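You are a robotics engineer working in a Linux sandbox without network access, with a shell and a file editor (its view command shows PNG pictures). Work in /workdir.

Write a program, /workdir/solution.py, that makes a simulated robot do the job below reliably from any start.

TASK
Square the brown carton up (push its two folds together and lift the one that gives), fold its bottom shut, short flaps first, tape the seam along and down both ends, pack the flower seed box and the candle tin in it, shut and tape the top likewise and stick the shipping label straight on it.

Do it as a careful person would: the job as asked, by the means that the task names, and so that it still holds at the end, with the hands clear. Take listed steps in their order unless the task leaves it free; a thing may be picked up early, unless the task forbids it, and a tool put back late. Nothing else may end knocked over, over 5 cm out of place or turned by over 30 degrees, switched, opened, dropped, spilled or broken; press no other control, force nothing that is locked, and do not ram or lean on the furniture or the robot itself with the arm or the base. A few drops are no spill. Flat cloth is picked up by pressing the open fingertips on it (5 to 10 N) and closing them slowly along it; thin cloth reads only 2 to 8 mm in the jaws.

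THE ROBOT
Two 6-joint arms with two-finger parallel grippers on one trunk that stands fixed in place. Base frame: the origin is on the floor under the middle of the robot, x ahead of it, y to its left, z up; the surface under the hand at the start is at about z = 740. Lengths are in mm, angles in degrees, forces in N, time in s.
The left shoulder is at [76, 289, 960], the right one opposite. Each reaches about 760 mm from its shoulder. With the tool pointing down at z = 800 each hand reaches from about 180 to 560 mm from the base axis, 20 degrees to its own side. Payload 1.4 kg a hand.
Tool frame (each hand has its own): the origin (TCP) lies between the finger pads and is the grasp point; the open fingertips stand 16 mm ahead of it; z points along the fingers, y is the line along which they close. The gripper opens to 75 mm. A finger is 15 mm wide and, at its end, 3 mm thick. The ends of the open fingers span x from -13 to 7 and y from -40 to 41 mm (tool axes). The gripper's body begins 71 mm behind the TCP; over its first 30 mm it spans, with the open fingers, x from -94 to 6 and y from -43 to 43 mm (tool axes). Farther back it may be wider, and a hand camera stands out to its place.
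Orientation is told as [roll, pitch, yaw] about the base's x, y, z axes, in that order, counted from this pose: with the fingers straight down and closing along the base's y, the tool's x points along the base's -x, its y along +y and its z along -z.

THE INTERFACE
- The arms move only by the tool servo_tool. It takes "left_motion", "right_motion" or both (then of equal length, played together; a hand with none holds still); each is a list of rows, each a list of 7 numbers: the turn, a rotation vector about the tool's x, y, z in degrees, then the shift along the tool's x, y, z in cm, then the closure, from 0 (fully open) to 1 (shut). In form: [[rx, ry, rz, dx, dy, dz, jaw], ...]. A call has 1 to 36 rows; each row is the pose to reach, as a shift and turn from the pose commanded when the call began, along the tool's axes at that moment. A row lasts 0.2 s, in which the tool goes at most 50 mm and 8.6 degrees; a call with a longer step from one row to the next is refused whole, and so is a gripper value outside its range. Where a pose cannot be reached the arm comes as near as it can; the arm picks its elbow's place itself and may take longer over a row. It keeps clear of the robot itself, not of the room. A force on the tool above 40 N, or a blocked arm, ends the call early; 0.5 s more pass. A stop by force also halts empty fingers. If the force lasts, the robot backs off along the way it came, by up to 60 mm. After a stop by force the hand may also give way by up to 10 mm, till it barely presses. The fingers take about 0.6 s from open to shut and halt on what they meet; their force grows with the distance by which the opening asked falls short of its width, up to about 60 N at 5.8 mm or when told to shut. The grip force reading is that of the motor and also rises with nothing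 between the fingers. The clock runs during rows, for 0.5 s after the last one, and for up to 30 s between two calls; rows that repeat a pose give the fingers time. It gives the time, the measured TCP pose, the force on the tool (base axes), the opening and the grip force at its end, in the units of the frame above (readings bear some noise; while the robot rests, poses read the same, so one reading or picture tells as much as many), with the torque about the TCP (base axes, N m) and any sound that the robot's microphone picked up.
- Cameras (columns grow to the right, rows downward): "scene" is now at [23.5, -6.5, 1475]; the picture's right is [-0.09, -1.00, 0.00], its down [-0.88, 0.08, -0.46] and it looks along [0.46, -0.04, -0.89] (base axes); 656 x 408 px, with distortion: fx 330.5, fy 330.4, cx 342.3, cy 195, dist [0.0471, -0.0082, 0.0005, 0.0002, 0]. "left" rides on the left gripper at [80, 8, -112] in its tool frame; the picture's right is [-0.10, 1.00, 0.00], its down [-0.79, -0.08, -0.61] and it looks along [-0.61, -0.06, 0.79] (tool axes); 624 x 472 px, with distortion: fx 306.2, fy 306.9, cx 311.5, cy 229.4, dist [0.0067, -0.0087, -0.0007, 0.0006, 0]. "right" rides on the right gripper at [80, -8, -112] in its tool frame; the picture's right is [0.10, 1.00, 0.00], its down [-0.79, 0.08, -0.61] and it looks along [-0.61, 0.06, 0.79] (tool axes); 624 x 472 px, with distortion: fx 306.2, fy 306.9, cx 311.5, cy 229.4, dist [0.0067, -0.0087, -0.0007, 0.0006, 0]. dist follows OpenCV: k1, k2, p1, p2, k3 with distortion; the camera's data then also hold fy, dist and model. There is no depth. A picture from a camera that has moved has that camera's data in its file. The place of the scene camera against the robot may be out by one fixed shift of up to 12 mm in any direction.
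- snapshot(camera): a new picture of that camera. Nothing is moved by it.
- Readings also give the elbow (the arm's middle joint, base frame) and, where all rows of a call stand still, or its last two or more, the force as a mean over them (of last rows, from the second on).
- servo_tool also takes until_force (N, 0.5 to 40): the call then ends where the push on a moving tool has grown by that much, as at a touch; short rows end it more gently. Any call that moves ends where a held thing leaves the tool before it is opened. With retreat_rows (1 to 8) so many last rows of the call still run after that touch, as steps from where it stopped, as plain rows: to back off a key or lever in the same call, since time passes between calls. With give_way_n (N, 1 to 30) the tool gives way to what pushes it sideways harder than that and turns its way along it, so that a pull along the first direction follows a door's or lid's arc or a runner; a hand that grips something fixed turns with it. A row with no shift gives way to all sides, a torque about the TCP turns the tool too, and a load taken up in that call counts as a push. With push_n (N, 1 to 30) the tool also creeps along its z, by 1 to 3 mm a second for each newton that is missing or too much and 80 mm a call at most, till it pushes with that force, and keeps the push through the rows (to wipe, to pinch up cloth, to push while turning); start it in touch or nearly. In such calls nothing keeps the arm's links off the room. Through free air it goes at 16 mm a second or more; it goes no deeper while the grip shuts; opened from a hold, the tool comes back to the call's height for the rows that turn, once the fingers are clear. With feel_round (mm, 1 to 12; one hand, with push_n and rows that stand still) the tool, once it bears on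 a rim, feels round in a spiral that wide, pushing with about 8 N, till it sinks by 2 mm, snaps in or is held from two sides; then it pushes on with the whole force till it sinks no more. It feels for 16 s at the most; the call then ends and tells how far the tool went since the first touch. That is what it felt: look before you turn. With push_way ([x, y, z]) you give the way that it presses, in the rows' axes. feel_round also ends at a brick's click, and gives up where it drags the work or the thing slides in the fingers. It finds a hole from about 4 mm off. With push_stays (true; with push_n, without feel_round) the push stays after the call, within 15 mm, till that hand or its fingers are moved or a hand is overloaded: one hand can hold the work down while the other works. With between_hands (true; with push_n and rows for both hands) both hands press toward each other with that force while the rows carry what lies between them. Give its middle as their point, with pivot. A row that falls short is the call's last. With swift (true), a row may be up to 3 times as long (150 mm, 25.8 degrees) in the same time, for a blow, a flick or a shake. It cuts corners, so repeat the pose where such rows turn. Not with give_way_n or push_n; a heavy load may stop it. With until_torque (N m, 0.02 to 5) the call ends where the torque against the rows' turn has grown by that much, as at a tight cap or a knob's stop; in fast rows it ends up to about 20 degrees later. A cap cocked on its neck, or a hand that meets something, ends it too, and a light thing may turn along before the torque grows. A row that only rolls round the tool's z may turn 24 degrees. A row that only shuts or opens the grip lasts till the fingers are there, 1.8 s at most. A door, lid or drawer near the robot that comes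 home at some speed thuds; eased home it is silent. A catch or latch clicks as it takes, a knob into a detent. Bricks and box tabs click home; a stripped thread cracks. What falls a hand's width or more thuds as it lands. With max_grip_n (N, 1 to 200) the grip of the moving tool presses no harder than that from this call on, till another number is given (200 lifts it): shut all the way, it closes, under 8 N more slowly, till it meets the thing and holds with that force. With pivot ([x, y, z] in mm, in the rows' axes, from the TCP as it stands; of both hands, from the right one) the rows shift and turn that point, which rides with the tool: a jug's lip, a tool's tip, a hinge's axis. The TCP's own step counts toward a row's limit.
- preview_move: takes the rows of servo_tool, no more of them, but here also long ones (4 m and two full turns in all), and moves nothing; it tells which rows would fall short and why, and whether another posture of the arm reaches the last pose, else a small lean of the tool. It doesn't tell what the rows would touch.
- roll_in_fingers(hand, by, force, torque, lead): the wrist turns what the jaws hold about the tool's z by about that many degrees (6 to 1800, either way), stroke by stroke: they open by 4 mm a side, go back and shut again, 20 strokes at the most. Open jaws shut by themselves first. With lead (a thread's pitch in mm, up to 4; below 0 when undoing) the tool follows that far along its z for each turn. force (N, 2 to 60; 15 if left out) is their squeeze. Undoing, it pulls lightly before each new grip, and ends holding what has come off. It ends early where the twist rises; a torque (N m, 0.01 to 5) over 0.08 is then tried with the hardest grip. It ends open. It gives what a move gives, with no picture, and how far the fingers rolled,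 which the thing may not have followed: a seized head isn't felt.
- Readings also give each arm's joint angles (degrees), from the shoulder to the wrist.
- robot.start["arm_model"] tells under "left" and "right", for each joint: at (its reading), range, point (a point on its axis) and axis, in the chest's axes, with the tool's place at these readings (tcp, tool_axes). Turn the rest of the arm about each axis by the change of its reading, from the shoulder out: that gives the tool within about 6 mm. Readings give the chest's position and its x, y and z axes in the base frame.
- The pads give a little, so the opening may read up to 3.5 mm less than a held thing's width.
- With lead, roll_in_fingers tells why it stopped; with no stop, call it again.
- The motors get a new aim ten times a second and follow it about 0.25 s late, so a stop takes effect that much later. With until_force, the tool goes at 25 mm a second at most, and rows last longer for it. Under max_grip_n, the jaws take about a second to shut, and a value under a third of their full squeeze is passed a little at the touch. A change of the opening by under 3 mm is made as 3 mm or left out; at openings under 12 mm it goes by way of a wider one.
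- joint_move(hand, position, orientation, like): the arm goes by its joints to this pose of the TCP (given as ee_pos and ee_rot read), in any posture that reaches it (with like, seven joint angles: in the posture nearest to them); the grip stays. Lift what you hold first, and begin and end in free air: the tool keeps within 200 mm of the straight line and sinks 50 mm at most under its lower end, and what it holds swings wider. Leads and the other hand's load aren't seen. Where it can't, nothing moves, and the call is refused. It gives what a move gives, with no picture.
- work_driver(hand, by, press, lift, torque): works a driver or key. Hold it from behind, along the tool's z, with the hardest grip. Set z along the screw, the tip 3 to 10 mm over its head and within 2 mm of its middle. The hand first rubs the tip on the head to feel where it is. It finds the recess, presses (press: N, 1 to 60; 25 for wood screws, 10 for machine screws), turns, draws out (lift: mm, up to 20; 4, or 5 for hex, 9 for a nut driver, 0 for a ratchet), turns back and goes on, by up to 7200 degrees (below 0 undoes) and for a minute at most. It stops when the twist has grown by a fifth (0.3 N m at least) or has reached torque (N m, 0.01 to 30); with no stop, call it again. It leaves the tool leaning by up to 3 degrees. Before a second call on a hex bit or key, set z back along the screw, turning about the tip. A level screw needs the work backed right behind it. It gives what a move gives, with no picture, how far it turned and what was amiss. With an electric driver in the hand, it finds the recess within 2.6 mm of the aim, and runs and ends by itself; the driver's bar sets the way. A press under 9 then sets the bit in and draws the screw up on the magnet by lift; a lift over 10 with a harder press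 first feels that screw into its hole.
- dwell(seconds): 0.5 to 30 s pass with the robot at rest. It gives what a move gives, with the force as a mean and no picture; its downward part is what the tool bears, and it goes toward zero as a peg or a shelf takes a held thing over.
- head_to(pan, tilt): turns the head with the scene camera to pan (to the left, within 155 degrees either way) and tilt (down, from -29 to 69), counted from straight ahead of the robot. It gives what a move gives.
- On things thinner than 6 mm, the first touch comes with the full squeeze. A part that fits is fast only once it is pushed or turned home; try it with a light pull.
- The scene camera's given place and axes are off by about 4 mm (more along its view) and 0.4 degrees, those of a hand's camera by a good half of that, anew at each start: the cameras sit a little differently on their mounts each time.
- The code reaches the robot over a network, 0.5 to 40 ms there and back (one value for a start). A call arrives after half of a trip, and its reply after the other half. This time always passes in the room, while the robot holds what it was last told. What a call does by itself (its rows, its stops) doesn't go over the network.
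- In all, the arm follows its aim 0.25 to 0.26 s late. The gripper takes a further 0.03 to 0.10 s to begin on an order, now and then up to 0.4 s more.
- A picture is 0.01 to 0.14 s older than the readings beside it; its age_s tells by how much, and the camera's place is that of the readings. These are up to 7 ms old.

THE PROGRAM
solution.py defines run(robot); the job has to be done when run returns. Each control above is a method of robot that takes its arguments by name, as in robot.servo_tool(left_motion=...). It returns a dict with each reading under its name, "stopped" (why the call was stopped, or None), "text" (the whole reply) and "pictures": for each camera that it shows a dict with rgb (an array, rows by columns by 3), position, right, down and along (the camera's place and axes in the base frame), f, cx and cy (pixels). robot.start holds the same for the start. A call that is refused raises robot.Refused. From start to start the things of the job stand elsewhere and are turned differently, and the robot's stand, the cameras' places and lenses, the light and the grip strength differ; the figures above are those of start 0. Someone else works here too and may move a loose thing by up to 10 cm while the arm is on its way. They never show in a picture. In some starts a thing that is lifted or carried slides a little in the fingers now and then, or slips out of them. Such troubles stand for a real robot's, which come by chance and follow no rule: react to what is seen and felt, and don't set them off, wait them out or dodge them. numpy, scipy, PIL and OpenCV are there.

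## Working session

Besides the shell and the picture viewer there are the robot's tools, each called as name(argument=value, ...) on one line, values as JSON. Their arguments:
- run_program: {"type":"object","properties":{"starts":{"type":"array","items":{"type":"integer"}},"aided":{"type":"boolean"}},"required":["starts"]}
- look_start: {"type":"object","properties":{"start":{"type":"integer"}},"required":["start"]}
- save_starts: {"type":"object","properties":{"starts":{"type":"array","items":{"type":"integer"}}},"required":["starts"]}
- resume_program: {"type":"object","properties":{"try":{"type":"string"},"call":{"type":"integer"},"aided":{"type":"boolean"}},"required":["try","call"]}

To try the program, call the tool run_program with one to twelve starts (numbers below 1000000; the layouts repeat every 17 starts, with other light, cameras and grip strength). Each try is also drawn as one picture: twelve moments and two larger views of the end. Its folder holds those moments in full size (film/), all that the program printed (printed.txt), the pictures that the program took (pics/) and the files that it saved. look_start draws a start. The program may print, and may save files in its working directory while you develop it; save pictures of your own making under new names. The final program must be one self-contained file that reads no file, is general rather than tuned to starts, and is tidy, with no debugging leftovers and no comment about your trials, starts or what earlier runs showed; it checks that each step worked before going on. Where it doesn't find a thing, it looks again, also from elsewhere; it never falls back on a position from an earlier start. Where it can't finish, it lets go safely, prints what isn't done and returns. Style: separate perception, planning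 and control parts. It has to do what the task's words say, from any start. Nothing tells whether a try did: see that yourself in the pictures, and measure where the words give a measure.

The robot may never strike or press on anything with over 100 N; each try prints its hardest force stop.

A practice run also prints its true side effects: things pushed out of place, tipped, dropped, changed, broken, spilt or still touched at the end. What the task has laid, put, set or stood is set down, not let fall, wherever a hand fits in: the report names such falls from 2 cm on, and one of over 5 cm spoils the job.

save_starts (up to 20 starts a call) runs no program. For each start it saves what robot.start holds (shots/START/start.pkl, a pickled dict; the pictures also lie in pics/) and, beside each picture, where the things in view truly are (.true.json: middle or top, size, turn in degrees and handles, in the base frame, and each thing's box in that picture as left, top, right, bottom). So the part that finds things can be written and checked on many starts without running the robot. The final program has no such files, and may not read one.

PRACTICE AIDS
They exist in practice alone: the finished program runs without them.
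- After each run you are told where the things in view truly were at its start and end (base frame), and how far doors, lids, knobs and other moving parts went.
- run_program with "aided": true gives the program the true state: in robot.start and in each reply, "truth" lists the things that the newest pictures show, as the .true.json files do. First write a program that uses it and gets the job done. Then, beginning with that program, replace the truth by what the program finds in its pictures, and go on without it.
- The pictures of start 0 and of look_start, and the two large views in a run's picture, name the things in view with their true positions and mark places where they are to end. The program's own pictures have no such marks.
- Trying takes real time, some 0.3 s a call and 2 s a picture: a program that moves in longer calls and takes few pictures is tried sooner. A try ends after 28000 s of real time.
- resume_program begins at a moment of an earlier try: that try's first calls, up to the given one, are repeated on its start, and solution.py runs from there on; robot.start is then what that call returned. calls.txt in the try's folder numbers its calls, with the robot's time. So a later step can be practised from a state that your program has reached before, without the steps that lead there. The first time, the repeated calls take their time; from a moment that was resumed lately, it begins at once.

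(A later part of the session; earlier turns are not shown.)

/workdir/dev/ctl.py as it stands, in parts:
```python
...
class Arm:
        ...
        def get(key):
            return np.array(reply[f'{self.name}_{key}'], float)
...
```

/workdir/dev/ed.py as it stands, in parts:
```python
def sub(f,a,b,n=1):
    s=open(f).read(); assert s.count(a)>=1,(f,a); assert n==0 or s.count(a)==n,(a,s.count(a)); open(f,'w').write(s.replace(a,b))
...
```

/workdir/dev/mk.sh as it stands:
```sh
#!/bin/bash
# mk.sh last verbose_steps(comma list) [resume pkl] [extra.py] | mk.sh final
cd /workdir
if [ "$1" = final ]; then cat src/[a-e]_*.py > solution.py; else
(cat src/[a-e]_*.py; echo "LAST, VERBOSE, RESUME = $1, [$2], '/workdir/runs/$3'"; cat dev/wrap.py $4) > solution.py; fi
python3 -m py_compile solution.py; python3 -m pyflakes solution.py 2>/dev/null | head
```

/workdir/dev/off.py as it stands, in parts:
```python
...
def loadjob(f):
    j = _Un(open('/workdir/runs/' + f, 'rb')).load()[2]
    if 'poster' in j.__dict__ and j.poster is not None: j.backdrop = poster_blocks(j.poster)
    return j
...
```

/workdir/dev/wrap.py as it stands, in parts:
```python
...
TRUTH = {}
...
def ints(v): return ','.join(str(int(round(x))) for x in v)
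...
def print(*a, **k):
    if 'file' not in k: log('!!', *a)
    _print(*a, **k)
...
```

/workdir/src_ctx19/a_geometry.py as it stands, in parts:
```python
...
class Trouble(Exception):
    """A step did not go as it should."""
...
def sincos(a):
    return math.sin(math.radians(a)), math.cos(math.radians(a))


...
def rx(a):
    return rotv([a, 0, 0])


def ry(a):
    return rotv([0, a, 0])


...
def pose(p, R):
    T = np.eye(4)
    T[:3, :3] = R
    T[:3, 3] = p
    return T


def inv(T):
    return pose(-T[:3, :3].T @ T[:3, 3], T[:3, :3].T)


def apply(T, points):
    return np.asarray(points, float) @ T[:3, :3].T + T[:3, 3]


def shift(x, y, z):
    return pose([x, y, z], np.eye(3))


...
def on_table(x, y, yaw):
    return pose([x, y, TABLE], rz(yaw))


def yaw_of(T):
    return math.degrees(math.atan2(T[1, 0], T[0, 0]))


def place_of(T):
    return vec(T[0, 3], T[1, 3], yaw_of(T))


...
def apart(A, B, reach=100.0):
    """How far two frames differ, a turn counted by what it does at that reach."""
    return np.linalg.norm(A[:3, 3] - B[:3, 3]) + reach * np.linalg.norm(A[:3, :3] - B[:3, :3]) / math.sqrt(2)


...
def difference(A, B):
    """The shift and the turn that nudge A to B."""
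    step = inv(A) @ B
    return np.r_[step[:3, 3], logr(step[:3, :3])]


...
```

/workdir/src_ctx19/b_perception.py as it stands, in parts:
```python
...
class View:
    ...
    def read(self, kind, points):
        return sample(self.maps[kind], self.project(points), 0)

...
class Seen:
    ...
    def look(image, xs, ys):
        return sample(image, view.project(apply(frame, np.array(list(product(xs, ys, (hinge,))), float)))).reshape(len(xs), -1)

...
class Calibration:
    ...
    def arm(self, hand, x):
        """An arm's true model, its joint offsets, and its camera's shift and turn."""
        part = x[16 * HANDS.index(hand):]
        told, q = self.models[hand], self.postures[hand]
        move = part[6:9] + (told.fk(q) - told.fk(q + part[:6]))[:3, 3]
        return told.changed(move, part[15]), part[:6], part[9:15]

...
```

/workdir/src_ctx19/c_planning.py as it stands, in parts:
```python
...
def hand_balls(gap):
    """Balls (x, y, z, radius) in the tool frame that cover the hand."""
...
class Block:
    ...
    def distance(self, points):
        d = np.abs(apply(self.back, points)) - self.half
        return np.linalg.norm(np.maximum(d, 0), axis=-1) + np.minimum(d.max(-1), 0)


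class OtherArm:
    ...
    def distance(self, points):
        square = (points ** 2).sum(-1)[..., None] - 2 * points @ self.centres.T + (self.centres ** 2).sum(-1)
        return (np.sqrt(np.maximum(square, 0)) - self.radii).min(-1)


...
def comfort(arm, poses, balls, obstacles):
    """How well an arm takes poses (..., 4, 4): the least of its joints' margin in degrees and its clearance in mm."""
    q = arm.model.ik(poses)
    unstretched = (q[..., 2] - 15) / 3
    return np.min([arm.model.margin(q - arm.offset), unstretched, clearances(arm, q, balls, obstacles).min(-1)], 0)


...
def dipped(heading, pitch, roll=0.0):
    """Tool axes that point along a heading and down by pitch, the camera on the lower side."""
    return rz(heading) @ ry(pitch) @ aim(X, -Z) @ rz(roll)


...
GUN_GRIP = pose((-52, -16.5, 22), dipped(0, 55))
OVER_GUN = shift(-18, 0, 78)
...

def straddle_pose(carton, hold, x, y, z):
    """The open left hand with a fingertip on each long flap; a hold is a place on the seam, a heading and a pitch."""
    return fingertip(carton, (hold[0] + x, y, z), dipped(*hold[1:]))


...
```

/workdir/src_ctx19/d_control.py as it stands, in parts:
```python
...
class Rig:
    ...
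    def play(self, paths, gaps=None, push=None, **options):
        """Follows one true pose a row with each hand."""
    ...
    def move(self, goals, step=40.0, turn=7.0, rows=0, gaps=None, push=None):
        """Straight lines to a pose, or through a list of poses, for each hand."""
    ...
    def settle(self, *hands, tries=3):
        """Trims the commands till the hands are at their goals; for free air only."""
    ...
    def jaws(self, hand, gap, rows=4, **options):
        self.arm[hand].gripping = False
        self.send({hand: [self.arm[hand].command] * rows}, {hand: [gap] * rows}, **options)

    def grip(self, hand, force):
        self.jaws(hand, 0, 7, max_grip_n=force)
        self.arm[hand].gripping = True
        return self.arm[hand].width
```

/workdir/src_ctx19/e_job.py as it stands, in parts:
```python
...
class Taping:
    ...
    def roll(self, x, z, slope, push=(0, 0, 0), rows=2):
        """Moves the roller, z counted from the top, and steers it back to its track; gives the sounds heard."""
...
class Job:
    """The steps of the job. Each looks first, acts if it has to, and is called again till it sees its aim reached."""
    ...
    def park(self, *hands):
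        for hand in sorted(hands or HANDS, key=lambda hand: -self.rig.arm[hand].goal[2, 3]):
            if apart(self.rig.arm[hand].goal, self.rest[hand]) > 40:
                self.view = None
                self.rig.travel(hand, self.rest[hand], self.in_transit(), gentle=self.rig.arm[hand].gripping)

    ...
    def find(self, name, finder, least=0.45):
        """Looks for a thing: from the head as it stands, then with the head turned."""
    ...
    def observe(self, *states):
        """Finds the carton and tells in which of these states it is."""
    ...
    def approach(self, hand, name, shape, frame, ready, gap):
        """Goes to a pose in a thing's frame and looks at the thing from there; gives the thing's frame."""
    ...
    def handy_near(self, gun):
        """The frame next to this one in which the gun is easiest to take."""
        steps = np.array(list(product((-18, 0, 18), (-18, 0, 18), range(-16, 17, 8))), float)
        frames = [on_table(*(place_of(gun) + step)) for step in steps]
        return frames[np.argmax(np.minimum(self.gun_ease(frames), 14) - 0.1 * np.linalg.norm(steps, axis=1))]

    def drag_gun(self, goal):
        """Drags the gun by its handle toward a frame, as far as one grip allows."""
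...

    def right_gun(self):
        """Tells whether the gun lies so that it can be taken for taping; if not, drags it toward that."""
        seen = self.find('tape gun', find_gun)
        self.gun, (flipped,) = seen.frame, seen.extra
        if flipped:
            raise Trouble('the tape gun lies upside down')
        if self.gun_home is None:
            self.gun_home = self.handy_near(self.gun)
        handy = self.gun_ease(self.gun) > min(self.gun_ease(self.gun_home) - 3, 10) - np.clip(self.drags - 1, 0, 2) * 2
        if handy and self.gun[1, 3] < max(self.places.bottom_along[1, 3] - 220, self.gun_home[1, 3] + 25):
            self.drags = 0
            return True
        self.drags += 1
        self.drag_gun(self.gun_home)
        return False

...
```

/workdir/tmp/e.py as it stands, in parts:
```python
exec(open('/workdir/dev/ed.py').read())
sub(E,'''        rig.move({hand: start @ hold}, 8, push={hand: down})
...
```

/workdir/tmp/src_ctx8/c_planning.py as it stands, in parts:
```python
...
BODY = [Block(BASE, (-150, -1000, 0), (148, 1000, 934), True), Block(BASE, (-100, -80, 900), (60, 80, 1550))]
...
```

View /workdir/runs/133_start164/film.png

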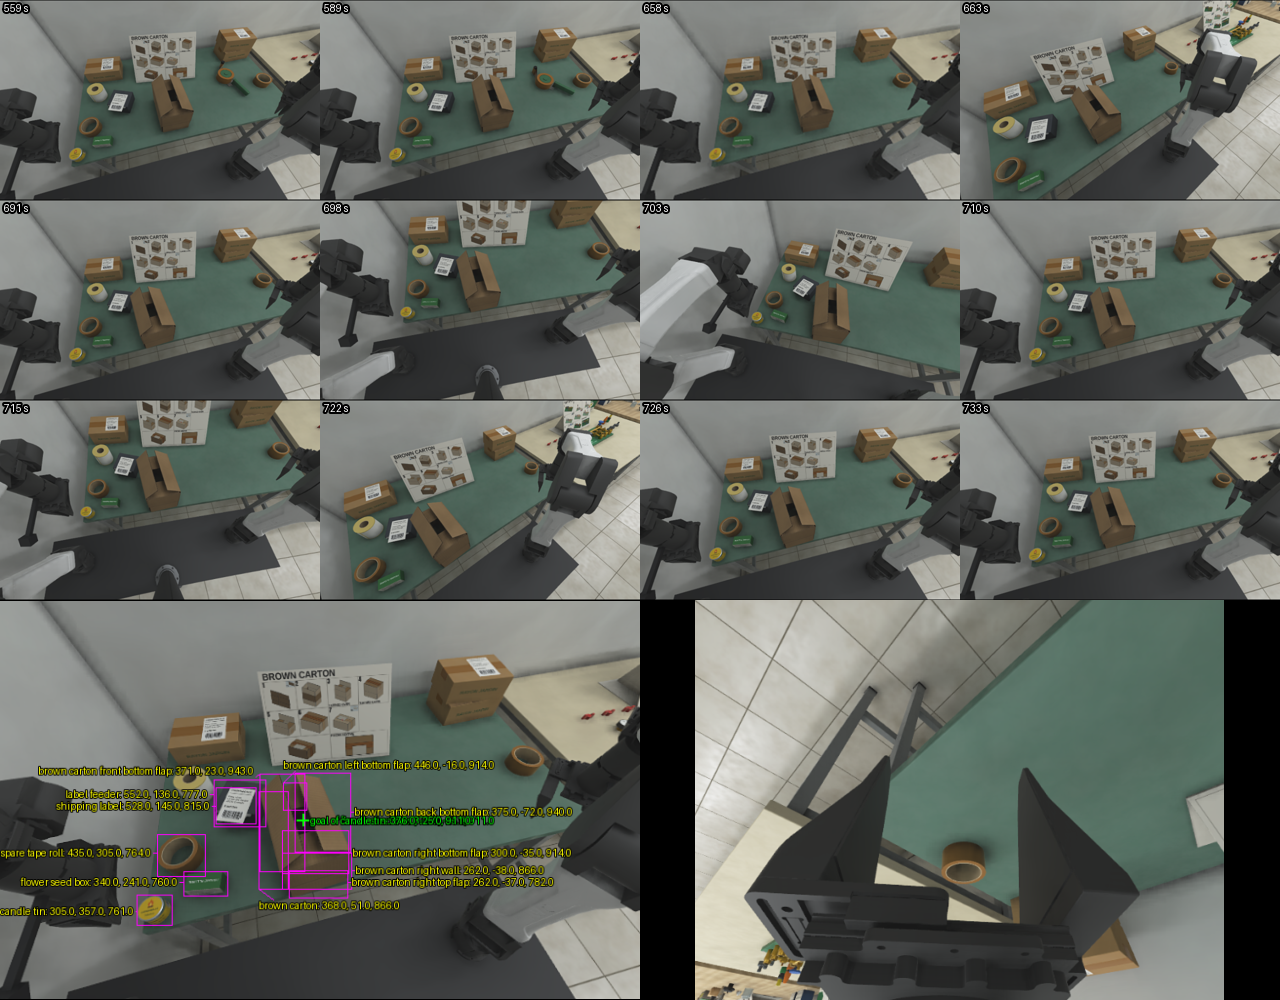

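```bash
cd /workdir && cat dev/off.py; ls -d runs/129* runs/134* runs/136*; ls runs/129_start163 | head -30 | tr '\n' ' '; python3 dev/show.py tmp/a.png 3 1.0 runs/139_start192/pics/1023_right.png runs/139_start192/pics/1029_right.png;  python3 dev/show.py tmp/b.png 2 4 runs/139_start192/pics/1061_scene.png:370,130,520,230 runs/139_start192/pics/552_scene.png:250,50,400,150; python3 - <<'E'
import cv2, numpy as np
a=cv2.imread('/workdir/tmp/a.png')[:, :1248]; b=cv2.imread('/workdir/tmp/b.png'); b=cv2.copyMakeBorder(b,0,0,0,48,0)
cv2.imwrite('/workdir/tmp/a.png', np.vstack([a,b]))
E
sed -n 1,125p src/b_perception.py
```

```text
import pickle, json, glob, sys, os, time
for f in sorted(glob.glob('/workdir/src/[a-e]_*.py')): exec(compile(open(f).read(), f, 'exec'))
exec(open('/workdir/dev/model.py').read())
np.set_printoptions(precision=1,suppress=True,linewidth=170)
M={h:ArmModel(MODEL[h],vec(0.1,0,960.1)) for h in HANDS}
_b=open('/workdir/dev/base.py').read(); exec(_b[_b.index('def loadpic'):])
def draw(v,items,zoom=1,box=None):
    im=cv2.resize(v.rgb,None,fx=zoom,fy=zoom,interpolation=cv2.INTER_CUBIC)
    for layers,frame in items:
        for kind,solids in layers.items():
            m=np.zeros(im.shape[:2],np.uint8)
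            for s in solids: cv2.fillConvexPoly(m,cv2.convexHull((((v.project(apply(frame,s))+.5)*zoom-.5)*16).astype(np.int32)),1,shift=4)
            im[(m-cv2.erode(m,np.ones((3,3),np.uint8),borderValue=1))>0]=dict(card=(255,0,0),thing=(0,0,255),green=(255,255,0)).get(kind,(255,0,255))
    if box is not None: im=im[int(box[1]*zoom):int(box[3]*zoom),int(box[0]*zoom):int(box[2]*zoom)]
    return im.copy()
def crop(v,layers,frame,size=330,pad=12):
    p=v.project(apply(frame,np.vstack([s for ss in layers.values() for s in ss]))); c=(p.min(0)+p.max(0))/2; r=np.ptp(p,axis=0).max()/2+pad
    lo=np.maximum(c-r,0); return draw(v,[(layers,frame)],size/2/r,(*lo,*(lo+2*r)))
class _Un(pickle.Unpickler):
    def persistent_load(s, n): return None if n in ('robot', 'None') else globals()[n]
def loadjob(f):
    j = _Un(open('/workdir/runs/' + f, 'rb')).load()[2]
    if 'poster' in j.__dict__ and j.poster is not None: j.backdrop = poster_blocks(j.poster)
    return j
def sceneview(job, f):
    v = View(loadpic('/workdir/runs/' + f), 'scene'); v.T = job.rig.calibration.camera(v); return v
def calviews(run):
    """batches of (views, true flat carton frame) of a run"""
    import re
    job = loadjob(run + '/state0.pkl'); d = f'/workdir/runs/{run}/pics/'
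    mount = {h: inv(job.rig.arm[h].reading) @ View(loadpic(d + f'000_{h}.png'), h).told for h in HANDS}
    fs = sorted(glob.glob(d + '*.png'), key=lambda f: int(os.path.basename(f).split('_')[0]))[3:]
    kinds = ''.join(os.path.basename(f).split('_')[1][0] for f in fs); out = []
    truths = []
    for l in open(f'/workdir/runs/{run}/log.txt'):
        m = re.search(r'c\[(-?\d+), (-?\d+), \d+\] y(-?\d+)', l)
        if m: last = [float(x) for x in m.groups()]
        if ' add ' in l: truths.append(last)
    for m, t in zip(re.finditer('l{3,}r{3,}s', kinds), truths):
        vs = []
        for f in fs[m.start():m.end()]:
            n = os.path.basename(f)[:-4].split('_')[1]; v = View(loadpic(f), n)
            if n != 'scene': v.tool = v.told @ inv(mount[n])
            vs.append(v)
        out.append((vs[-1:] + vs[:-1], on_table(*t)))
    return job, out
def picat(run, call):
    """file of the last picture taken up to that call"""
    n = sum(1 for l in open(f'/workdir/runs/{run}/calls.txt') if l.split()[0].isdigit() and int(l.split()[0]) <= call and 'snapshot' in l)
    fs = sorted(glob.glob(f'/workdir/runs/{run}/pics/*.png'), key=lambda f: int(os.path.basename(f).split('_')[0]))
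    total = sum('snapshot' in l for l in open(f'/workdir/runs/{run}/calls.txt'))
    return fs[len(fs) - 1 - (total - n)][len('/workdir/runs/'):]
def handview(job, run, call):
    f = picat(run, call); n = os.path.basename(f)[:-4].split('_')[1]; v = View(loadpic('/workdir/runs/' + f), n)
    if n != 'scene':
        j0 = loadjob(run + '/state0.pkl')
        v.tool = v.told @ inv(inv(j0.rig.arm[n].reading) @ View(loadpic(f'/workdir/runs/{run}/pics/000_{n}.png'), n).told)
    v.T = job.rig.calibration.camera(v); return v
runs/129_start163
runs/129_start164
runs/129_start165
runs/129_start166
runs/129_start168
runs/129_start170
runs/129_start171
runs/129_start172
runs/129_start173
runs/129_start174
runs/134_start175
runs/134_start176
runs/134_start177
runs/134_start178
runs/134_start179
runs/134_start180
runs/134_start181
runs/134_start182
runs/134_start183
runs/134_start184
runs/136_start175
runs/136_start184
runs/136_start185
runs/136_start186
runs/136_start187
runs/136_start201
calls.txt film film.png log.txt pics printed.txt solution.py state0.pkl state1.pkl state10.pkl state2.pkl state3.pkl state4.pkl state5.pkl state6.pkl state7.pkl state8.pkl state9.pkl # ====================================================================================== perception

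LONG, SHORT, CARD = 223.0, 153.0, 3.5
SHORT_HINGE, LONG_HINGE, SHORT_TIP, LONG_TIP = 47.0, 50.5, 124.0, 127.0
CLOSED_END = LONG_HINGE + CARD / 2
ROLLER = vec(141, -51, 28)
FEEDER_TOP = 75.0


def sample(image, px, outside=np.nan):
    """Bilinear values of a float image at pixel positions (..., 2)."""
    flat = np.asarray(px, np.float32).reshape(-1, 2)
    grid = np.vstack([flat, np.zeros((-len(flat) % 1024, 2), np.float32)]).reshape(-1, 1024, 2)
    out = cv2.remap(image, grid[..., 0], grid[..., 1], cv2.INTER_LINEAR,
                    borderMode=cv2.BORDER_CONSTANT, borderValue=outside)
    return out.ravel()[:len(flat)].reshape(np.shape(px)[:-1])


def without_cast(rgb):
    """Takes out a camera's colour cast; at its lower edge each camera sees the grey robot."""
    height, width, _ = rgb.shape
    grey = rgb[int(0.85 * height):, int(0.35 * width):int(0.65 * width)].reshape(-1, 3) + 1
    return rgb / np.median(grey / grey[:, 1:2], 0)


class View:
    """A picture with its camera: projects points, casts rays and tells what its pixels look like."""

    def __init__(self, picture, name, tool=None):
        self.name, self.tool = name, tool
        self.rgb = np.ascontiguousarray(picture['rgb'], np.uint8)
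        self.K = np.array([[picture['f'], 0, picture['cx']], [0, picture.get('fy', picture['f']), picture['cy']], [0, 0, 1.0]])
        self.dist = np.array(picture.get('dist', np.zeros(5)), float)
        U, _, Vt = np.linalg.svd(np.column_stack([picture['right'], picture['down'], picture['along']]))
        self.T = self.told = pose(picture['position'], U @ Vt)
        self.smooth = without_cast(cv2.GaussianBlur(self.rgb.astype(np.float32), (0, 0), 0.7))
        r, g, _ = np.moveaxis(self.smooth, -1, 0)
        self.warm = (r - g) / (r + g + 10)
        self.hidden = np.zeros(self.warm.shape, np.uint8)

    @cached_property
    def tones(self):
        """Redness, blueness and brightness on a log scale, counted from those of the green table."""
        r, g, b = np.moveaxis(np.log(self.smooth + 4), -1, 0)
        tones = np.stack([r - g, b - g, g])
        table = (np.abs(tones[0] + 0.23) < 0.1) & (np.abs(tones[1] + 0.12) < 0.08) & (g > 3.8)
        usual = np.median(tones[:, table], axis=1) if table.sum() > 3000 else vec(-0.22, -0.12, 4.6)
        return (tones - usual[:, None, None]).astype(np.float32)

    @cached_property
    def maps(self):
        """For each kind of surface, from -1 where a pixel is not of it to 1 where it is; 0 where the robot hides it."""
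        red, blue, light = self.tones
        brown = 0.35 * red - 0.94 * blue
        tint = np.hypot(red, blue)
        neutral = 1.6 - np.hypot(red - 0.24, blue - 0.09) / 0.14
        paper = cv2.morphologyEx(light, cv2.MORPH_CLOSE, np.ones((5, 5) if self.name == 'scene' else (9, 9), np.uint8))
        shaded = np.where((light < -1.0) & (red > 0.2), 0.55, 0)
        shares = dict(card=np.maximum(np.minimum(red / 0.45, brown / 0.3), shaded), thing=tint / 0.23, table=1 - tint / 0.23,
                      green=np.minimum(-red / 0.12, -blue / 0.14), yellow=(-blue - 0.2) / 0.8, grey=neutral,
                      pale=np.minimum(paper / 0.55, neutral + 0.5), dark=np.minimum(-light / 0.55, neutral + 0.3))
        return {name: np.float32(np.clip(5 * share - 2.5, -1, 1) * (self.hidden == 0)) for name, share in shares.items()}

    def hide(self, solids):
        for solid in solids:
            ahead = solid[(solid - self.T[:3, 3]) @ self.T[:3, 2] > 20]
            if len(ahead) > 2:
                cv2.fillConvexPoly(self.hidden, cv2.convexHull(self.project(ahead).round().astype(np.int32)), 1)

    def project(self, points, T=None):
        T = self.T if T is None else T
        c = (np.asarray(points, float) - T[:3, 3]) @ T[:3, :3]
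        z = np.maximum(c[..., 2], 1.0)
        x, y = c[..., 0] / z, c[..., 1] / z
        r2 = np.minimum(x * x + y * y, 4.0)
        k1, k2, p1, p2, k3 = self.dist
        g = 1 + r2 * (k1 + r2 * (k2 + r2 * k3))
        xd = x * g + 2 * p1 * x * y + p2 * (r2 + 2 * x * x)
        yd = y * g + p1 * (r2 + 2 * y * y) + 2 * p2 * x * y
        return np.stack([self.K[0, 0] * xd + self.K[0, 2], self.K[1, 1] * yd + self.K[1, 2]], -1)

    def on_level(self, px, height):
        """Where the rays of these pixels are at that height over the table."""
        flat = cv2.undistortPoints(np.asarray(px, float).reshape(-1, 1, 2), self.K, self.dist).reshape(-1, 2)
        rays = np.c_[flat, np.ones(len(flat))] @ self.T[:3, :3].T
        return self.T[:3, 3] + rays * ((TABLE + height - self.T[2, 3]) / np.minimum(rays[:, 2], -1e-3))[:, None]

    def read(self, kind, points):
        return sample(self.maps[kind], self.project(points), 0)

    def blobs(self, kind, height, least):
        """Middles of the patches of one kind that are at least that wide, taken to lie at that height."""
        mask = cv2.morphologyEx((self.maps[kind] > 0).astype(np.uint8), cv2.MORPH_CLOSE, np.ones((5, 5), np.uint8))
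        _, _, stats, centres = cv2.connectedComponentsWithStats(mask)
        places = self.on_level(centres, height)
        widths = np.sqrt(stats[:, cv2.CC_STAT_AREA]) * ((places - self.T[:3, 3]) @ self.T[:3, 2]) / self.K[0, 0]
        near = (np.abs(places[:, 0] - 500) < 350) & (np.abs(places[:, 1]) < 850)
        return places[1:][((widths > least) & near)[1:]]

    def normals(self, points, along, outward, T):
        """Pixel positions of edge points and the unit normals of their edges in the picture."""
        p = self.project(points, T)
        t = self.project(points + along, T) - p
        n = np.c_[t[:, 1], -t[:, 0]] / (np.linalg.norm(t, axis=1)[:, None] + 1e-9)
        return p, n * np.sign(((self.project(points + outward, T) - p) * n).sum(1))[:, None]

    def card_edges(self, p, n, reach):
        """Where brown card meets the green table along each normal; and which were found."""
        s = np.arange(-reach - 2.5, reach + 2.6, 0.5)
        warm = np.nan_to_num(sample(self.warm, p[:, None] + n[:, None] * s[:, None]))
        fall = (warm[:, 4:-6] - warm[:, 6:-4]) * ((warm[:, :-10] > 0.05) & (warm[:, 10:] < -0.04))
        weight = np.maximum(fall, 0) * (np.abs(np.arange(fall.shape[1]) - fall.argmax(1)[:, None]) <= 3)
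        off = (weight * s[5:-5]).sum(1) / np.maximum(weight.sum(1), 1e-9)
        return p + n * off[:, None], fall.max(1) > 0.02


# Shapes: each gives, for the kinds of surface that it shows, convex solids in a frame on the table.

def carton_solids(corner=90.0, upper=(0, 0, 0, 0), lower=(0, 0, 0, 0)):
    """Walls and flaps about the carton's middle, x along its long side; flaps from the +x wall on, to the left."""
    s, c = sincos(corner)
    along, across = LONG / 2 * X, SHORT / 2 * vec(c, s, 0)
    posts = [along - across, along + across, across - along, -along - across]
    solids = []
    for i in range(4):
```

View /workdir/tmp/a.png

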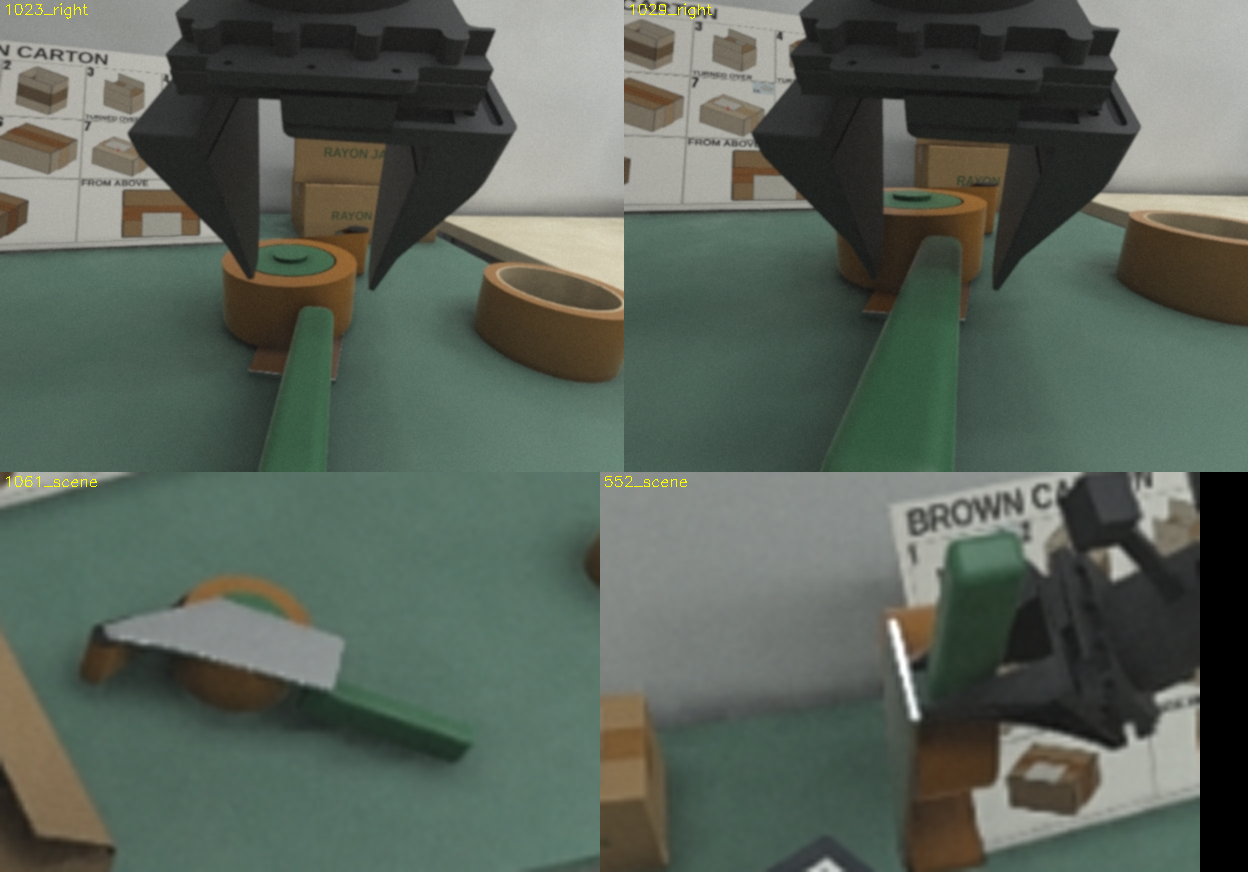

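```bash
cd /workdir && cat > tmp/rollreach.py <<'E'
exec(open('/workdir/dev/off.py').read())
job = loadjob('129_start163/state10.pkl'); arm = job.rig.right
print(arm.told.lo, arm.told.hi, place_of(job.carton.frame), place_of(job.places.aside), place_of(job.gun))
def rolling(turn, share=1.0):
    s, c = np.abs(sincos(turn)); end = 10 + 19 * c; mid = max(79 * s + 24 * c, 29)
    aside = share * np.interp(turn, (-180, -135, -90, -45, 0), (0, 40, 103, 166, 206))
    return pose((-153, -16.5 - aside, end), ry(-math.degrees(math.asin((mid - end) / 192))) @ rx(turn)) @ shift(153, 16.5, -29)
def way(x, p, share):
    return np.array([rolling(mid + d, share) @ pose((x, -16.5, 29), rx(-mid) @ dipped(0, p)) @ shift(0, 0, -4) for mid in (-135, -45) for d in (-45, -20, 0, 20, 45)])
for share in (0, 1):
  for p in (55, 65, 75):
    W = way(-65, p, share)
    lows = [(apply(T, hand_balls(46)[:, :3])[:, 2] - hand_balls(46)[:, 3]) for T in W]
    print('share', share, 'pitch', p, 'low', np.array([l.min() for l in lows]), 'cam', np.array([l[-2:].min() for l in lows]))
    for y in (-300, -350, -400, -450, -500, -550):
        row = []
        for x in (400, 450, 500, 550):
            F = np.array([on_table(x, y, a) for a in range(-60, 61, 10)])
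            e = comfort(arm, F[:, None] @ W, hand_balls(46), [*job.tall, *BODY]).min(1)
            ok = [a for a, v in zip(range(-60, 61, 10), e) if v > 6]
            row.append(f'{e.max():4.0f} {str((ok[0], ok[-1])) if ok else "":12}')
        print(y, *row)
E
python3 tmp/rollreach.py
```

```text
Traceback (most recent call last):
  File "/workdir/tmp/rollreach.py", line 3, in <module>
    print(arm.told.lo, arm.told.hi, place_of(job.carton.frame), place_of(job.places.aside), place_of(job.gun))
                                                                         ^^^^^^^^^^^^^^^^
AttributeError: 'Places' object has no attribute 'aside'
```

```bash
cd /workdir && sed -i 's#129_start163/state10#136_start175/state10#' tmp/rollreach.py && python3 tmp/rollreach.py; sed -n 545,612p src/c_planning.py; sed -n 215,300p src/b_perception.py; sed -n 371,378p src/b_perception.py
```

```text
[-148.  -88.    2.  -88.    2. -118.] [173. 118. 175.  88. 178. 118.] [ 424.6 -130.8    1.3] [420. -50.   0.] [ 593.2 -659.4    3. ]
share 0 pitch 55 low [ 0.8 18.8 33.4 23.9  1.6  1.6 23.9 33.4 18.8  0.8] cam [41.6 45.  39.  23.9  1.6  1.6 23.9 39.  45.  41.6]
-300   -2                12 (-10, 0)       23 (-10, 10)      31 (-20, 30)   
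-350   -5                14 (-10, -10)     25 (-20, 0)       32 (-30, 20)   
-400   -3                15 (-20, -10)     22 (-30, 0)       30 (-40, 20)   
-450    5                18 (-30, -20)     30 (-30, -10)     32 (-50, 10)   
-500    8 (-40, -30)     24 (-40, -20)     29 (-40, 0)       28 (-50, 0)    
-550   20 (-40, -30)     23 (-50, -20)     31 (-60, 0)       28 (-50, -10)  
share 0 pitch 65 low [ 0.8 18.5 32.8 26.5 14.9 14.9 26.5 32.8 18.5  0.8] cam [58.4 68.5 64.7 48.4 21.  21.  48.4 64.7 68.5 58.4]
-300    4                20 (-20, 20)      29 (-40, 30)      28 (-30, 20)   
-350    4                22 (-30, 20)      32 (-40, 20)      28 (-40, 20)   
-400    3                23 (-40, 10)      29 (-50, 20)      26 (-40, 10)   
-450   12 (-40, -10)     27 (-50, 10)      31 (-50, 10)      27 (-40, 0)    
-500   17 (-60, -10)     32 (-60, 0)       28 (-60, 0)       23 (-50, -10)  
-550   29 (-60, 0)       30 (-60, -10)     27 (-60, -10)     22 (-50, -20)  
share 0 pitch 75 low [ 1.  18.5 32.5 26.1 14.4 14.4 26.1 32.5 18.5  1. ] cam [73.6 90.7 89.2 72.3 40.4 40.4 72.3 89.2 90.7 73.6]
-300   10 (0, 30)        30 (-40, 30)      28 (-30, 20)      23 (-20, 10)   
-350   10 (-40, 20)      32 (-50, 20)      28 (-40, 20)      23 (-30, 10)   
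-400   10 (-50, 20)      31 (-50, 10)      26 (-40, 10)      20 (-30, 0)    
-450   15 (-60, 10)      29 (-60, 10)      26 (-40, 0)       21 (-30, -10)  
-500   25 (-60, 0)       29 (-60, 0)       23 (-50, -10)     16 (-40, -20)  
-550   30 (-60, -10)     24 (-60, -10)     21 (-50, -20)     15 (-30, -30)  
share 1 pitch 55 low [ 0.8 18.8 33.4 23.9  1.6  1.6 23.9 33.4 18.8  0.8] cam [41.6 45.  39.  23.9  1.6  1.6 23.9 39.  45.  41.6]
-300  -22                 6                17 (-20, 0)       25 (-20, 0)    
-350  -21                 9 (-20, -20)     21 (-30, -10)     28 (-30, -10)  
-400  -18                 3                21 (-30, -10)     26 (-40, -10)  
-450  -13                11 (-30, -30)     24 (-40, -20)     26 (-40, -20)  
-500   -4                20 (-40, -30)     29 (-50, -20)     23 (-50, -30)  
-550   10 (-50, -40)     24 (-50, -30)     24 (-60, -30)     23 (-50, -30)  
share 1 pitch 65 low [ 0.8 18.5 32.8 26.5 14.9 14.9 26.5 32.8 18.5  0.8] cam [58.4 68.5 64.7 48.4 21.  21.  48.4 64.7 68.5 58.4]
-300    2                18 (-10, 0)       25 (-30, 0)       21 (-30, -10)  
-350    4                20 (-20, -10)     26 (-30, -10)     23 (-40, -10)  
-400   -0                22 (-20, -10)     27 (-40, -20)     20 (-40, -20)  
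-450    1                23 (-30, -20)     23 (-50, -20)     20 (-40, -30)  
-500   12 (-30, -30)     25 (-50, -30)     24 (-60, -30)     16 (-50, -30)  
-550   18 (-50, -40)     25 (-60, -40)     18 (-60, -40)     16 (-50, -40)  
share 1 pitch 75 low [ 1.  18.5 32.5 26.1 14.4 14.4 26.1 32.5 18.5  1. ] cam [73.6 90.7 89.2 72.3 40.4 40.4 72.3 89.2 90.7 73.6]
-300    8 (0, 0)         22 (-20, -10)     22 (-30, -10)     14 (-20, -10)  
-350   -7                21 (-20, -10)     21 (-40, -20)     17 (-30, -20)  
-400   -4                16 (-30, -20)     22 (-40, -20)     13 (-30, -20)  
-450   -1                18 (-40, -30)     18 (-40, -30)     13 (-30, -30)  
-500    3                20 (-50, -40)     18 (-50, -40)      6 (-40, -40)  
-550   18 (-60, -40)     20 (-60, -40)     10 (-50, -40)      5             

def plan_label(arms, feeder, carton, obstacles):
    """The comfort, the hand and its style with which the label is best taken and laid."""
    edge, plans = feeder @ shift(-57, 0, FEEDER_TOP), []
    way = ((-33, 75, 45), (-24, 7, 30), (0, 5, 27), (*PEEL[-1], 30))
    for hand, arm in arms.items():
        over = label_spot(carton, hand) @ shift(-49, 0, 0)
        taking = np.array([[label_pose(edge, *p, style) for p in way] for style in LABEL_STYLES])
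        laying = np.array([[label_pose(over, x, z, 30, style) for x, z in ((0, 95), (0, 17), (-35, 17))] for style in LABEL_STYLES])
        ease = np.minimum(comfort(arm, taking, hand_balls(26), [*obstacles, *BODY, carton_block(carton, SHUT_TOP[True])]).min(1),
                          comfort(arm, laying, hand_balls(0), [*obstacles, MAST, carton_block(carton, SHUT_TOP[True] - 6)]).min(1))
        pinning = dab_poses(arms[OTHER[hand]], label_spot(carton, hand), obstacles)[1]
        plans += [(min(e, pinning, 12) - 0.1 * abs(style[1]) + SIDE[hand], hand, style) for e, style in zip(ease, LABEL_STYLES)]
    return max(plans)


def choose_place(arms, table, obstacles, preferred, nearer, yaws, footprint, key_poses):
    """The place on the table where the carton has room and both arms reach what is to be done there."""
    steps = np.array(list(product(range(-nearer, 61, 10), range(-80, 81, 10), yaws)), float)
    frames = np.array([on_table(*(preferred + step)) for step in steps])
    points = np.einsum('fij,nj->fni', frames[:, :3, :3], footprint) + frames[:, None, :3, 3]
    edge = table.from_edge(points)
    inland = np.where(table.room(points) < edge - 6, table.room(points), 99)
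    worth = 2 * np.minimum(inland - 22, 0).min(1) + 40 * (np.mean(edge > 0, 1) - 1) - np.linalg.norm(steps * (0.05, 0.04, 0.1), axis=1)
    worth += 4 * np.min([obstacle.distance(points + FEEDER_TOP * Z).min(1) - 14 for obstacle in obstacles], 0).clip(max=0)
    for hand, poses, balls in key_poses:
        ease = comfort(arms[hand], frames[:, None] @ np.array(poses), balls, obstacles).min(1)
        worth += np.minimum(ease, 8) + 3 * np.minimum(ease, 3)
    return frames[worth.argmax()]


def patch(low, high):
    """Points on the table that fill a rectangle."""
    xs, ys = (np.linspace(a, b, int((b - a) / 25) + 2) for a, b in zip(low, high))
    return np.array([(x, y, 0) for x in xs for y in ys])


class Places:
    """Where the carton is to be for each piece of work."""

    def __init__(self, arms, table, obstacles, items):
        def choose(preferred, yaws, footprint, *key_poses, nearer=60):
            return choose_place(arms, table, obstacles, vec(*preferred), nearer, yaws, footprint, key_poses)

        def folding(yaw, short, upright):
            fold = Folding(spin(yaw), short, upright)
            return [(hand, [spin(-yaw) @ T for T in fold.key_poses(hand)], hand_balls(30)) for hand in HANDS]

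        def taping(upright):
            poses = taping_key_poses(BASE, upright)
            return [('left', poses['left'], hand_balls(OPENING)), ('right', poses['right'], GUN_IN_HAND)]

        carton = patch((-115, -80), (115, 80))
        lifting = [lift_pose(BASE, 280, 0), arc_pose(BASE, 90, 143), arc_pose(BASE, 137, 143)]
        self.flat = choose((405, -115, -90), range(-20, 21, 5), np.vstack([patch((-112, -127), (262, 127)), patch((-150, -20), (295, 20))]),
                           ('right', lifting, hand_balls(7)), ('left', [stop_pose(BASE, -150, 3, (40, 15, -10))], hand_balls(0)), nearer=10)
        self.bottom_across = choose((400, -125, -90), (0,), carton, *folding(-90, True, False))
        self.bottom_along = choose((410, -130, 0), (0,), carton, *folding(0, False, False), *taping(False),
                                   *[(hand, [pads(BASE, *p)[hand] for p in TUMBLE], hand_balls(OPENING)) for hand in HANDS])
        self.top_across = choose((385, -70, -90), (-8, 0, 8), carton, *folding(-90, True, True),
                                 ('left', [reach_in(BASE, *p) for item in items for p in item.way], hand_balls(50)))
        self.top_along = choose((420, -110, 0), range(0, 21, 4), carton, *folding(0, False, True), *taping(True))
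        self.aside = choose((360, -20, 0), (0,), carton)
        self.busy_to = max(self.flat[1, 3] + 250, self.top_across[1, 3] + 185)


        layers = shape()
        points = apply(frame, np.vstack([solid for solids in layers.values() for solid in solids]))
        px = view.project(np.vstack([points + margin * d for d in (X, -X, Y, -Y)]))
        size = vec(*view.warm.shape[::-1])
        self.low = np.clip(px.min(0), 0, size - 8)
        span = np.clip(px.max(0), self.low + 7, size - 1) - self.low
        self.zoom = min(4.0, 420 / span.max())
        warp = np.c_[self.zoom * np.eye(2), -self.zoom * self.low]
        size = tuple(int(n) for n in span * self.zoom)
        self.maps = {kind: cv2.warpAffine(view.maps[kind], warp, size) for kind in layers}

    def masks(self, layers, frame):
        for kind, solids in layers.items():
            mask = np.zeros(self.maps[kind].shape, np.uint8)
            px = (self.view.project(apply(frame, np.vstack(solids))) - self.low) * self.zoom * 16
            for outline in np.split(px.clip(-1e6, 1e6).astype(np.int32), np.cumsum([len(s) for s in solids[:-1]])):
                cv2.fillConvexPoly(mask, cv2.convexHull(outline), 1, shift=4)
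            yield self.maps[kind], mask

    def score(self, layers, frame):
        return sum(cv2.mean(image, mask)[0] * cv2.countNonZero(mask) for image, mask in self.masks(layers, frame))

    def share_seen(self, layers, frame):
        image, mask = next(self.masks(layers, frame))
        return np.count_nonzero(image[mask > 0]) / max(cv2.countNonZero(mask), 1)

    def quality(self, layers, frame):
        """Near 1 where the shape's first layer is filled and the picture shows no more of that kind round it."""
        inside, rims = [], []
        for image, mask in self.masks(layers, frame):
            rim = cv2.dilate(mask, np.ones((15, 15), np.uint8)) - cv2.dilate(mask, np.ones((5, 5), np.uint8))
            seen = (image != 0).astype(np.uint8)
            enough = cv2.countNonZero(mask & seen) > 0.3 * max(cv2.countNonZero(mask), 50)
            inside.append(cv2.mean(image, mask & seen)[0] if enough else -1)
            rims.append(cv2.mean(image, rim & seen)[0])
        return 0.5 * inside[0] + 0.2 * np.mean(inside) - 0.3 * rims[0]


class Seen:
    """A shape as it was found: its frame, its other parameters, how well it fits and how many pixels it explains."""

    def __init__(self, frame, extra, quality, pixels=0.0):
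        self.frame, self.extra, self.quality, self.pixels = frame, extra, quality, pixels


def refine(view, shape, frame, extra=(), spread=(), margin=40.0):
    """Fits a shape's place on the table, and its other parameters, from a guess nearby."""
    start, scale = np.r_[0.0, 0.0, 0.0, extra], np.r_[8.0, 8.0, 5.0, spread]
    match = Match(view, lambda: shape(*extra), frame, margin)
    fixed = shape(*extra)
    weight = 0.001 * max(match.score(fixed, frame), 1.0)

    def state(y):
        x = start + y * scale
        return shape(*x[3:]) if len(extra) else fixed, frame @ pose((x[0], x[1], 0), rz(x[2]))

    y = np.zeros(len(start))
    for width in (1.5, -0.5):
        y = minimize(lambda y: weight * (y[3:] @ y[3:]) - match.score(*state(y)), y, method='Nelder-Mead',
                     options=dict(initial_simplex=y + np.vstack([0 * y, width * np.eye(len(y))]),
                                  xatol=0.03, fatol=np.inf, maxfev=60 * len(y))).x
    return Seen(state(y)[1], (start + y * scale)[3:], match.quality(*state(y)), match.score(*state(y)) / match.zoom ** 2)


def refit(view, shape, frame, margin=40.0):
    """As refine, but keeps what a shape does not tell: the turn of the round tin, the place along a handle."""
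    seen = refine(view, shape, frame, margin=margin)
    x, y, yaw = place_of(inv(frame) @ seen.frame)
    seen.frame = frame @ pose((0 if shape is handle_shape else x, y, 0), rz(0 if shape is tin_shape else yaw))
    return seen


def probes(solids):
    """Points spread through convex solids."""
    points = []
    for solid in solids:
        outer = solid[::len(solid) // 8]
        between = (outer + np.roll(outer, 3, 0)) / 2
        points += [solid.mean(0) + share * (p - solid.mean(0)) for p, share in ((outer, 0.85), (outer, 0.45), (between, 0.8))]
    return np.vstack(points)


def promise(view, layers, frames):
    """A quick score of a shape in each of many frames."""
    return sum(view.read(kind, probes(solids) @ frames[:, :3, :3].transpose(0, 2, 1) + frames[:, None, :3, 3]).mean(1)
               for kind, solids in layers.items())
def find_gun(view):
    """The tape gun; its one other parameter tells whether it is flipped."""
    cores, handles = (around(view.blobs('green', height, 35), 6, 6, range(-180, 180, 6)) for height in (54, 35))
    seen = search(view, gun_shape, [frame @ shift(-39, -8, 0) for frame in cores])
    other = search(view, flipped_gun_shape, [frame @ shift(97, 16.5, 0) for frame in handles])
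    best = max(seen, other, key=lambda fit: fit.quality)
    return Seen(best.frame, (best is other,), best.quality)
```

```bash
cd /workdir && cat dev/ed.py; cat runs/136_start175/printed.txt | head -3; python3 - <<'E'
exec(open('/workdir/dev/ed.py').read())
sub(C, '''def straddle_pose(''', '''def rolled_gun(turn):
    """Where a flipped gun is once it has rolled that far to the right over the rim of its roll."""
    s, c = np.abs(sincos(turn))
    end, hub = 10 + 19 * c, max(79 * s + 24 * c, 29)
    aside = np.interp(turn, (0, 45, 135, 180), (0, 40, 166, 206))
    return pose((-153, -16.5 - aside, end), ry(-math.degrees(math.asin((hub - end) / 192))) @ rx(turn)) @ shift(153, 16.5, -29)


QUARTER_TURNS = np.array([[rolled_gun(middle + turn) @ pose((-82, -16.5, 29), rx(-middle) @ dipped(0, 68)) @ shift(0, 0, -4)
                           for turn in range(-45, 46, 5)] for middle in (45, 135)])


def rolling_place(arm, gun, obstacles):
    """The frame, near its own, from which a flipped gun is rolled over; and the comfort of that."""
    frames = np.array([gun, *[on_table(*place) for place in product((480, 510, 540), range(-520, -379, 35), (-30, -20, -10))]])
    ease = comfort(arm, frames[:, None, None] @ QUARTER_TURNS[:, ::6], hand_balls(55), obstacles).min((1, 2))
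    ends = np.array([apply(frame @ rolled_gun(180), (141, 18, 29)) for frame in frames])
    ease = np.minimum(ease, np.min([obstacle.distance(ends) for obstacle in obstacles], 0) - 15)
    best = 0 if ease[0] > 7 and abs(yaw_of(gun) + 20) < 25 else np.argmax(np.minimum(ease, 20) - [0.01 * apart(gun, frame) for frame in frames])
    return frames[best], ease[best]


def straddle_pose(''')
sub(E, '''    def right_gun(self):''', '''    def roll_gun_over(self):
        """Rolls the flipped gun over by two quarter turns of its handle; between them it stands on the rim of its roll."""
        rig, (first, second) = self.rig, self.gun @ QUARTER_TURNS
        rig.move(dict(right=first[0] @ shift(0, 0, -45)), 15, 5)
        rig.settle('right')
        for way in (first, second):
            rig.move(dict(right=way[0]), 10, 5)
            rig.settle('right', tries=1)
            if not 18 < rig.grip('right', 25) < 38:
                raise Trouble('the tape gun is not between the fingers')
            rig.play(dict(right=list(way[1:])))
            rig.jaws('right', 50)
        rig.move(dict(right=[second[-1] @ shift(0, 0, -45), shift(0, 0, 50) @ second[-1] @ shift(0, 0, -60)]), 15)

    def right_gun(self):''')
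E
cat > dev/x_turn.py <<'E'
def peek(job, name):
    TRUTH.pop('green tape gun', None)
    v = job.rig.look(); h = job.rig.look('right'); t = TRUTH.get('green tape gun')
    G = job.rig.right
    print(name, t and (ints(t['centre']), round(t['yaw']), t.get('tilt')), 'w', G.width, 'lag', ints(G.lag), ints(difference(G.pose, G.goal)[3:]))
def mess(job):
    rig = job.rig
    job.observe('upright', 'inverted')
    job.gun = job.find('tape gun', find_gun).frame
    if job.gun_home is None: job.gun_home = job.handy_near(job.gun)
    FL = pose((0, -33, 58), rx(180))
    place = on_table(510, -420, -20) @ rolled_gun(180) @ FL
    while apart(job.gun, place) > 25:
        job.drag_gun(place); job.gun = job.find('tape gun', find_gun).frame
    job.gun = job.approach('right', 'tape gun', gun_shape, job.gun, OVER_GUN @ GUN_GRIP, 50)
    F = job.gun @ inv(rolled_gun(180) @ FL)
    first, second = (F @ QUARTER_TURNS)[::-1, ::-1]
    rig.move(dict(right=first[0] @ shift(0, 0, -45)), 15, 5)
    rig.settle('right')
    for way in (first, second):
        rig.move(dict(right=way[0]), 10, 5)
        rig.settle('right', tries=1); peek(job, 'open')
        rig.grip('right', 25); peek(job, 'gripped')
        rig.play(dict(right=list(way[1:10]))); peek(job, 'half')
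        rig.play(dict(right=list(way[10:]))); peek(job, 'turned')
        rig.jaws('right', 50); peek(job, 'released')
    rig.move(dict(right=[second[-1] @ shift(0, 0, -45), shift(0, 0, 50) @ second[-1] @ shift(0, 0, -60)]), 15)
    job.park(); peek(job, 'end'); print('planned', place_of(F))
    s = job.find('tape gun', find_gun); print(place_of(s.frame), s.extra, s.quality)
    return True
Job.tape_end = lambda job, upright: mess(job)
E
dev/mk.sh 11 "" 136_start175/state10.pkl dev/x_turn.py
```

```text
def sub(f,a,b,n=1):
    s=open(f).read(); assert s.count(a)>=1,(f,a); assert n==0 or s.count(a)==n,(a,s.count(a)); open(f,'w').write(s.replace(a,b))
def between(f,a,b,new):
    s=open(f).read(); i=s.index(a); j=s.index(b,i+1); open(f,'w').write(s[:i]+new+s[j:])
A,B,C,D,E=['/workdir/src/'+x for x in ('a_geometry.py','b_perception.py','c_planning.py','d_control.py','e_job.py')]
W='/workdir/dev/wrap.py'
[0:0] [1:6] [2:53] [3:53] [4:90] [5:125] [6:151] [7:197] [8:246] [9:268] [10:422] [11:648] [12:712] [13:761] [14:807] [15:967] [16:1162] end [1295, 1242.7]
```

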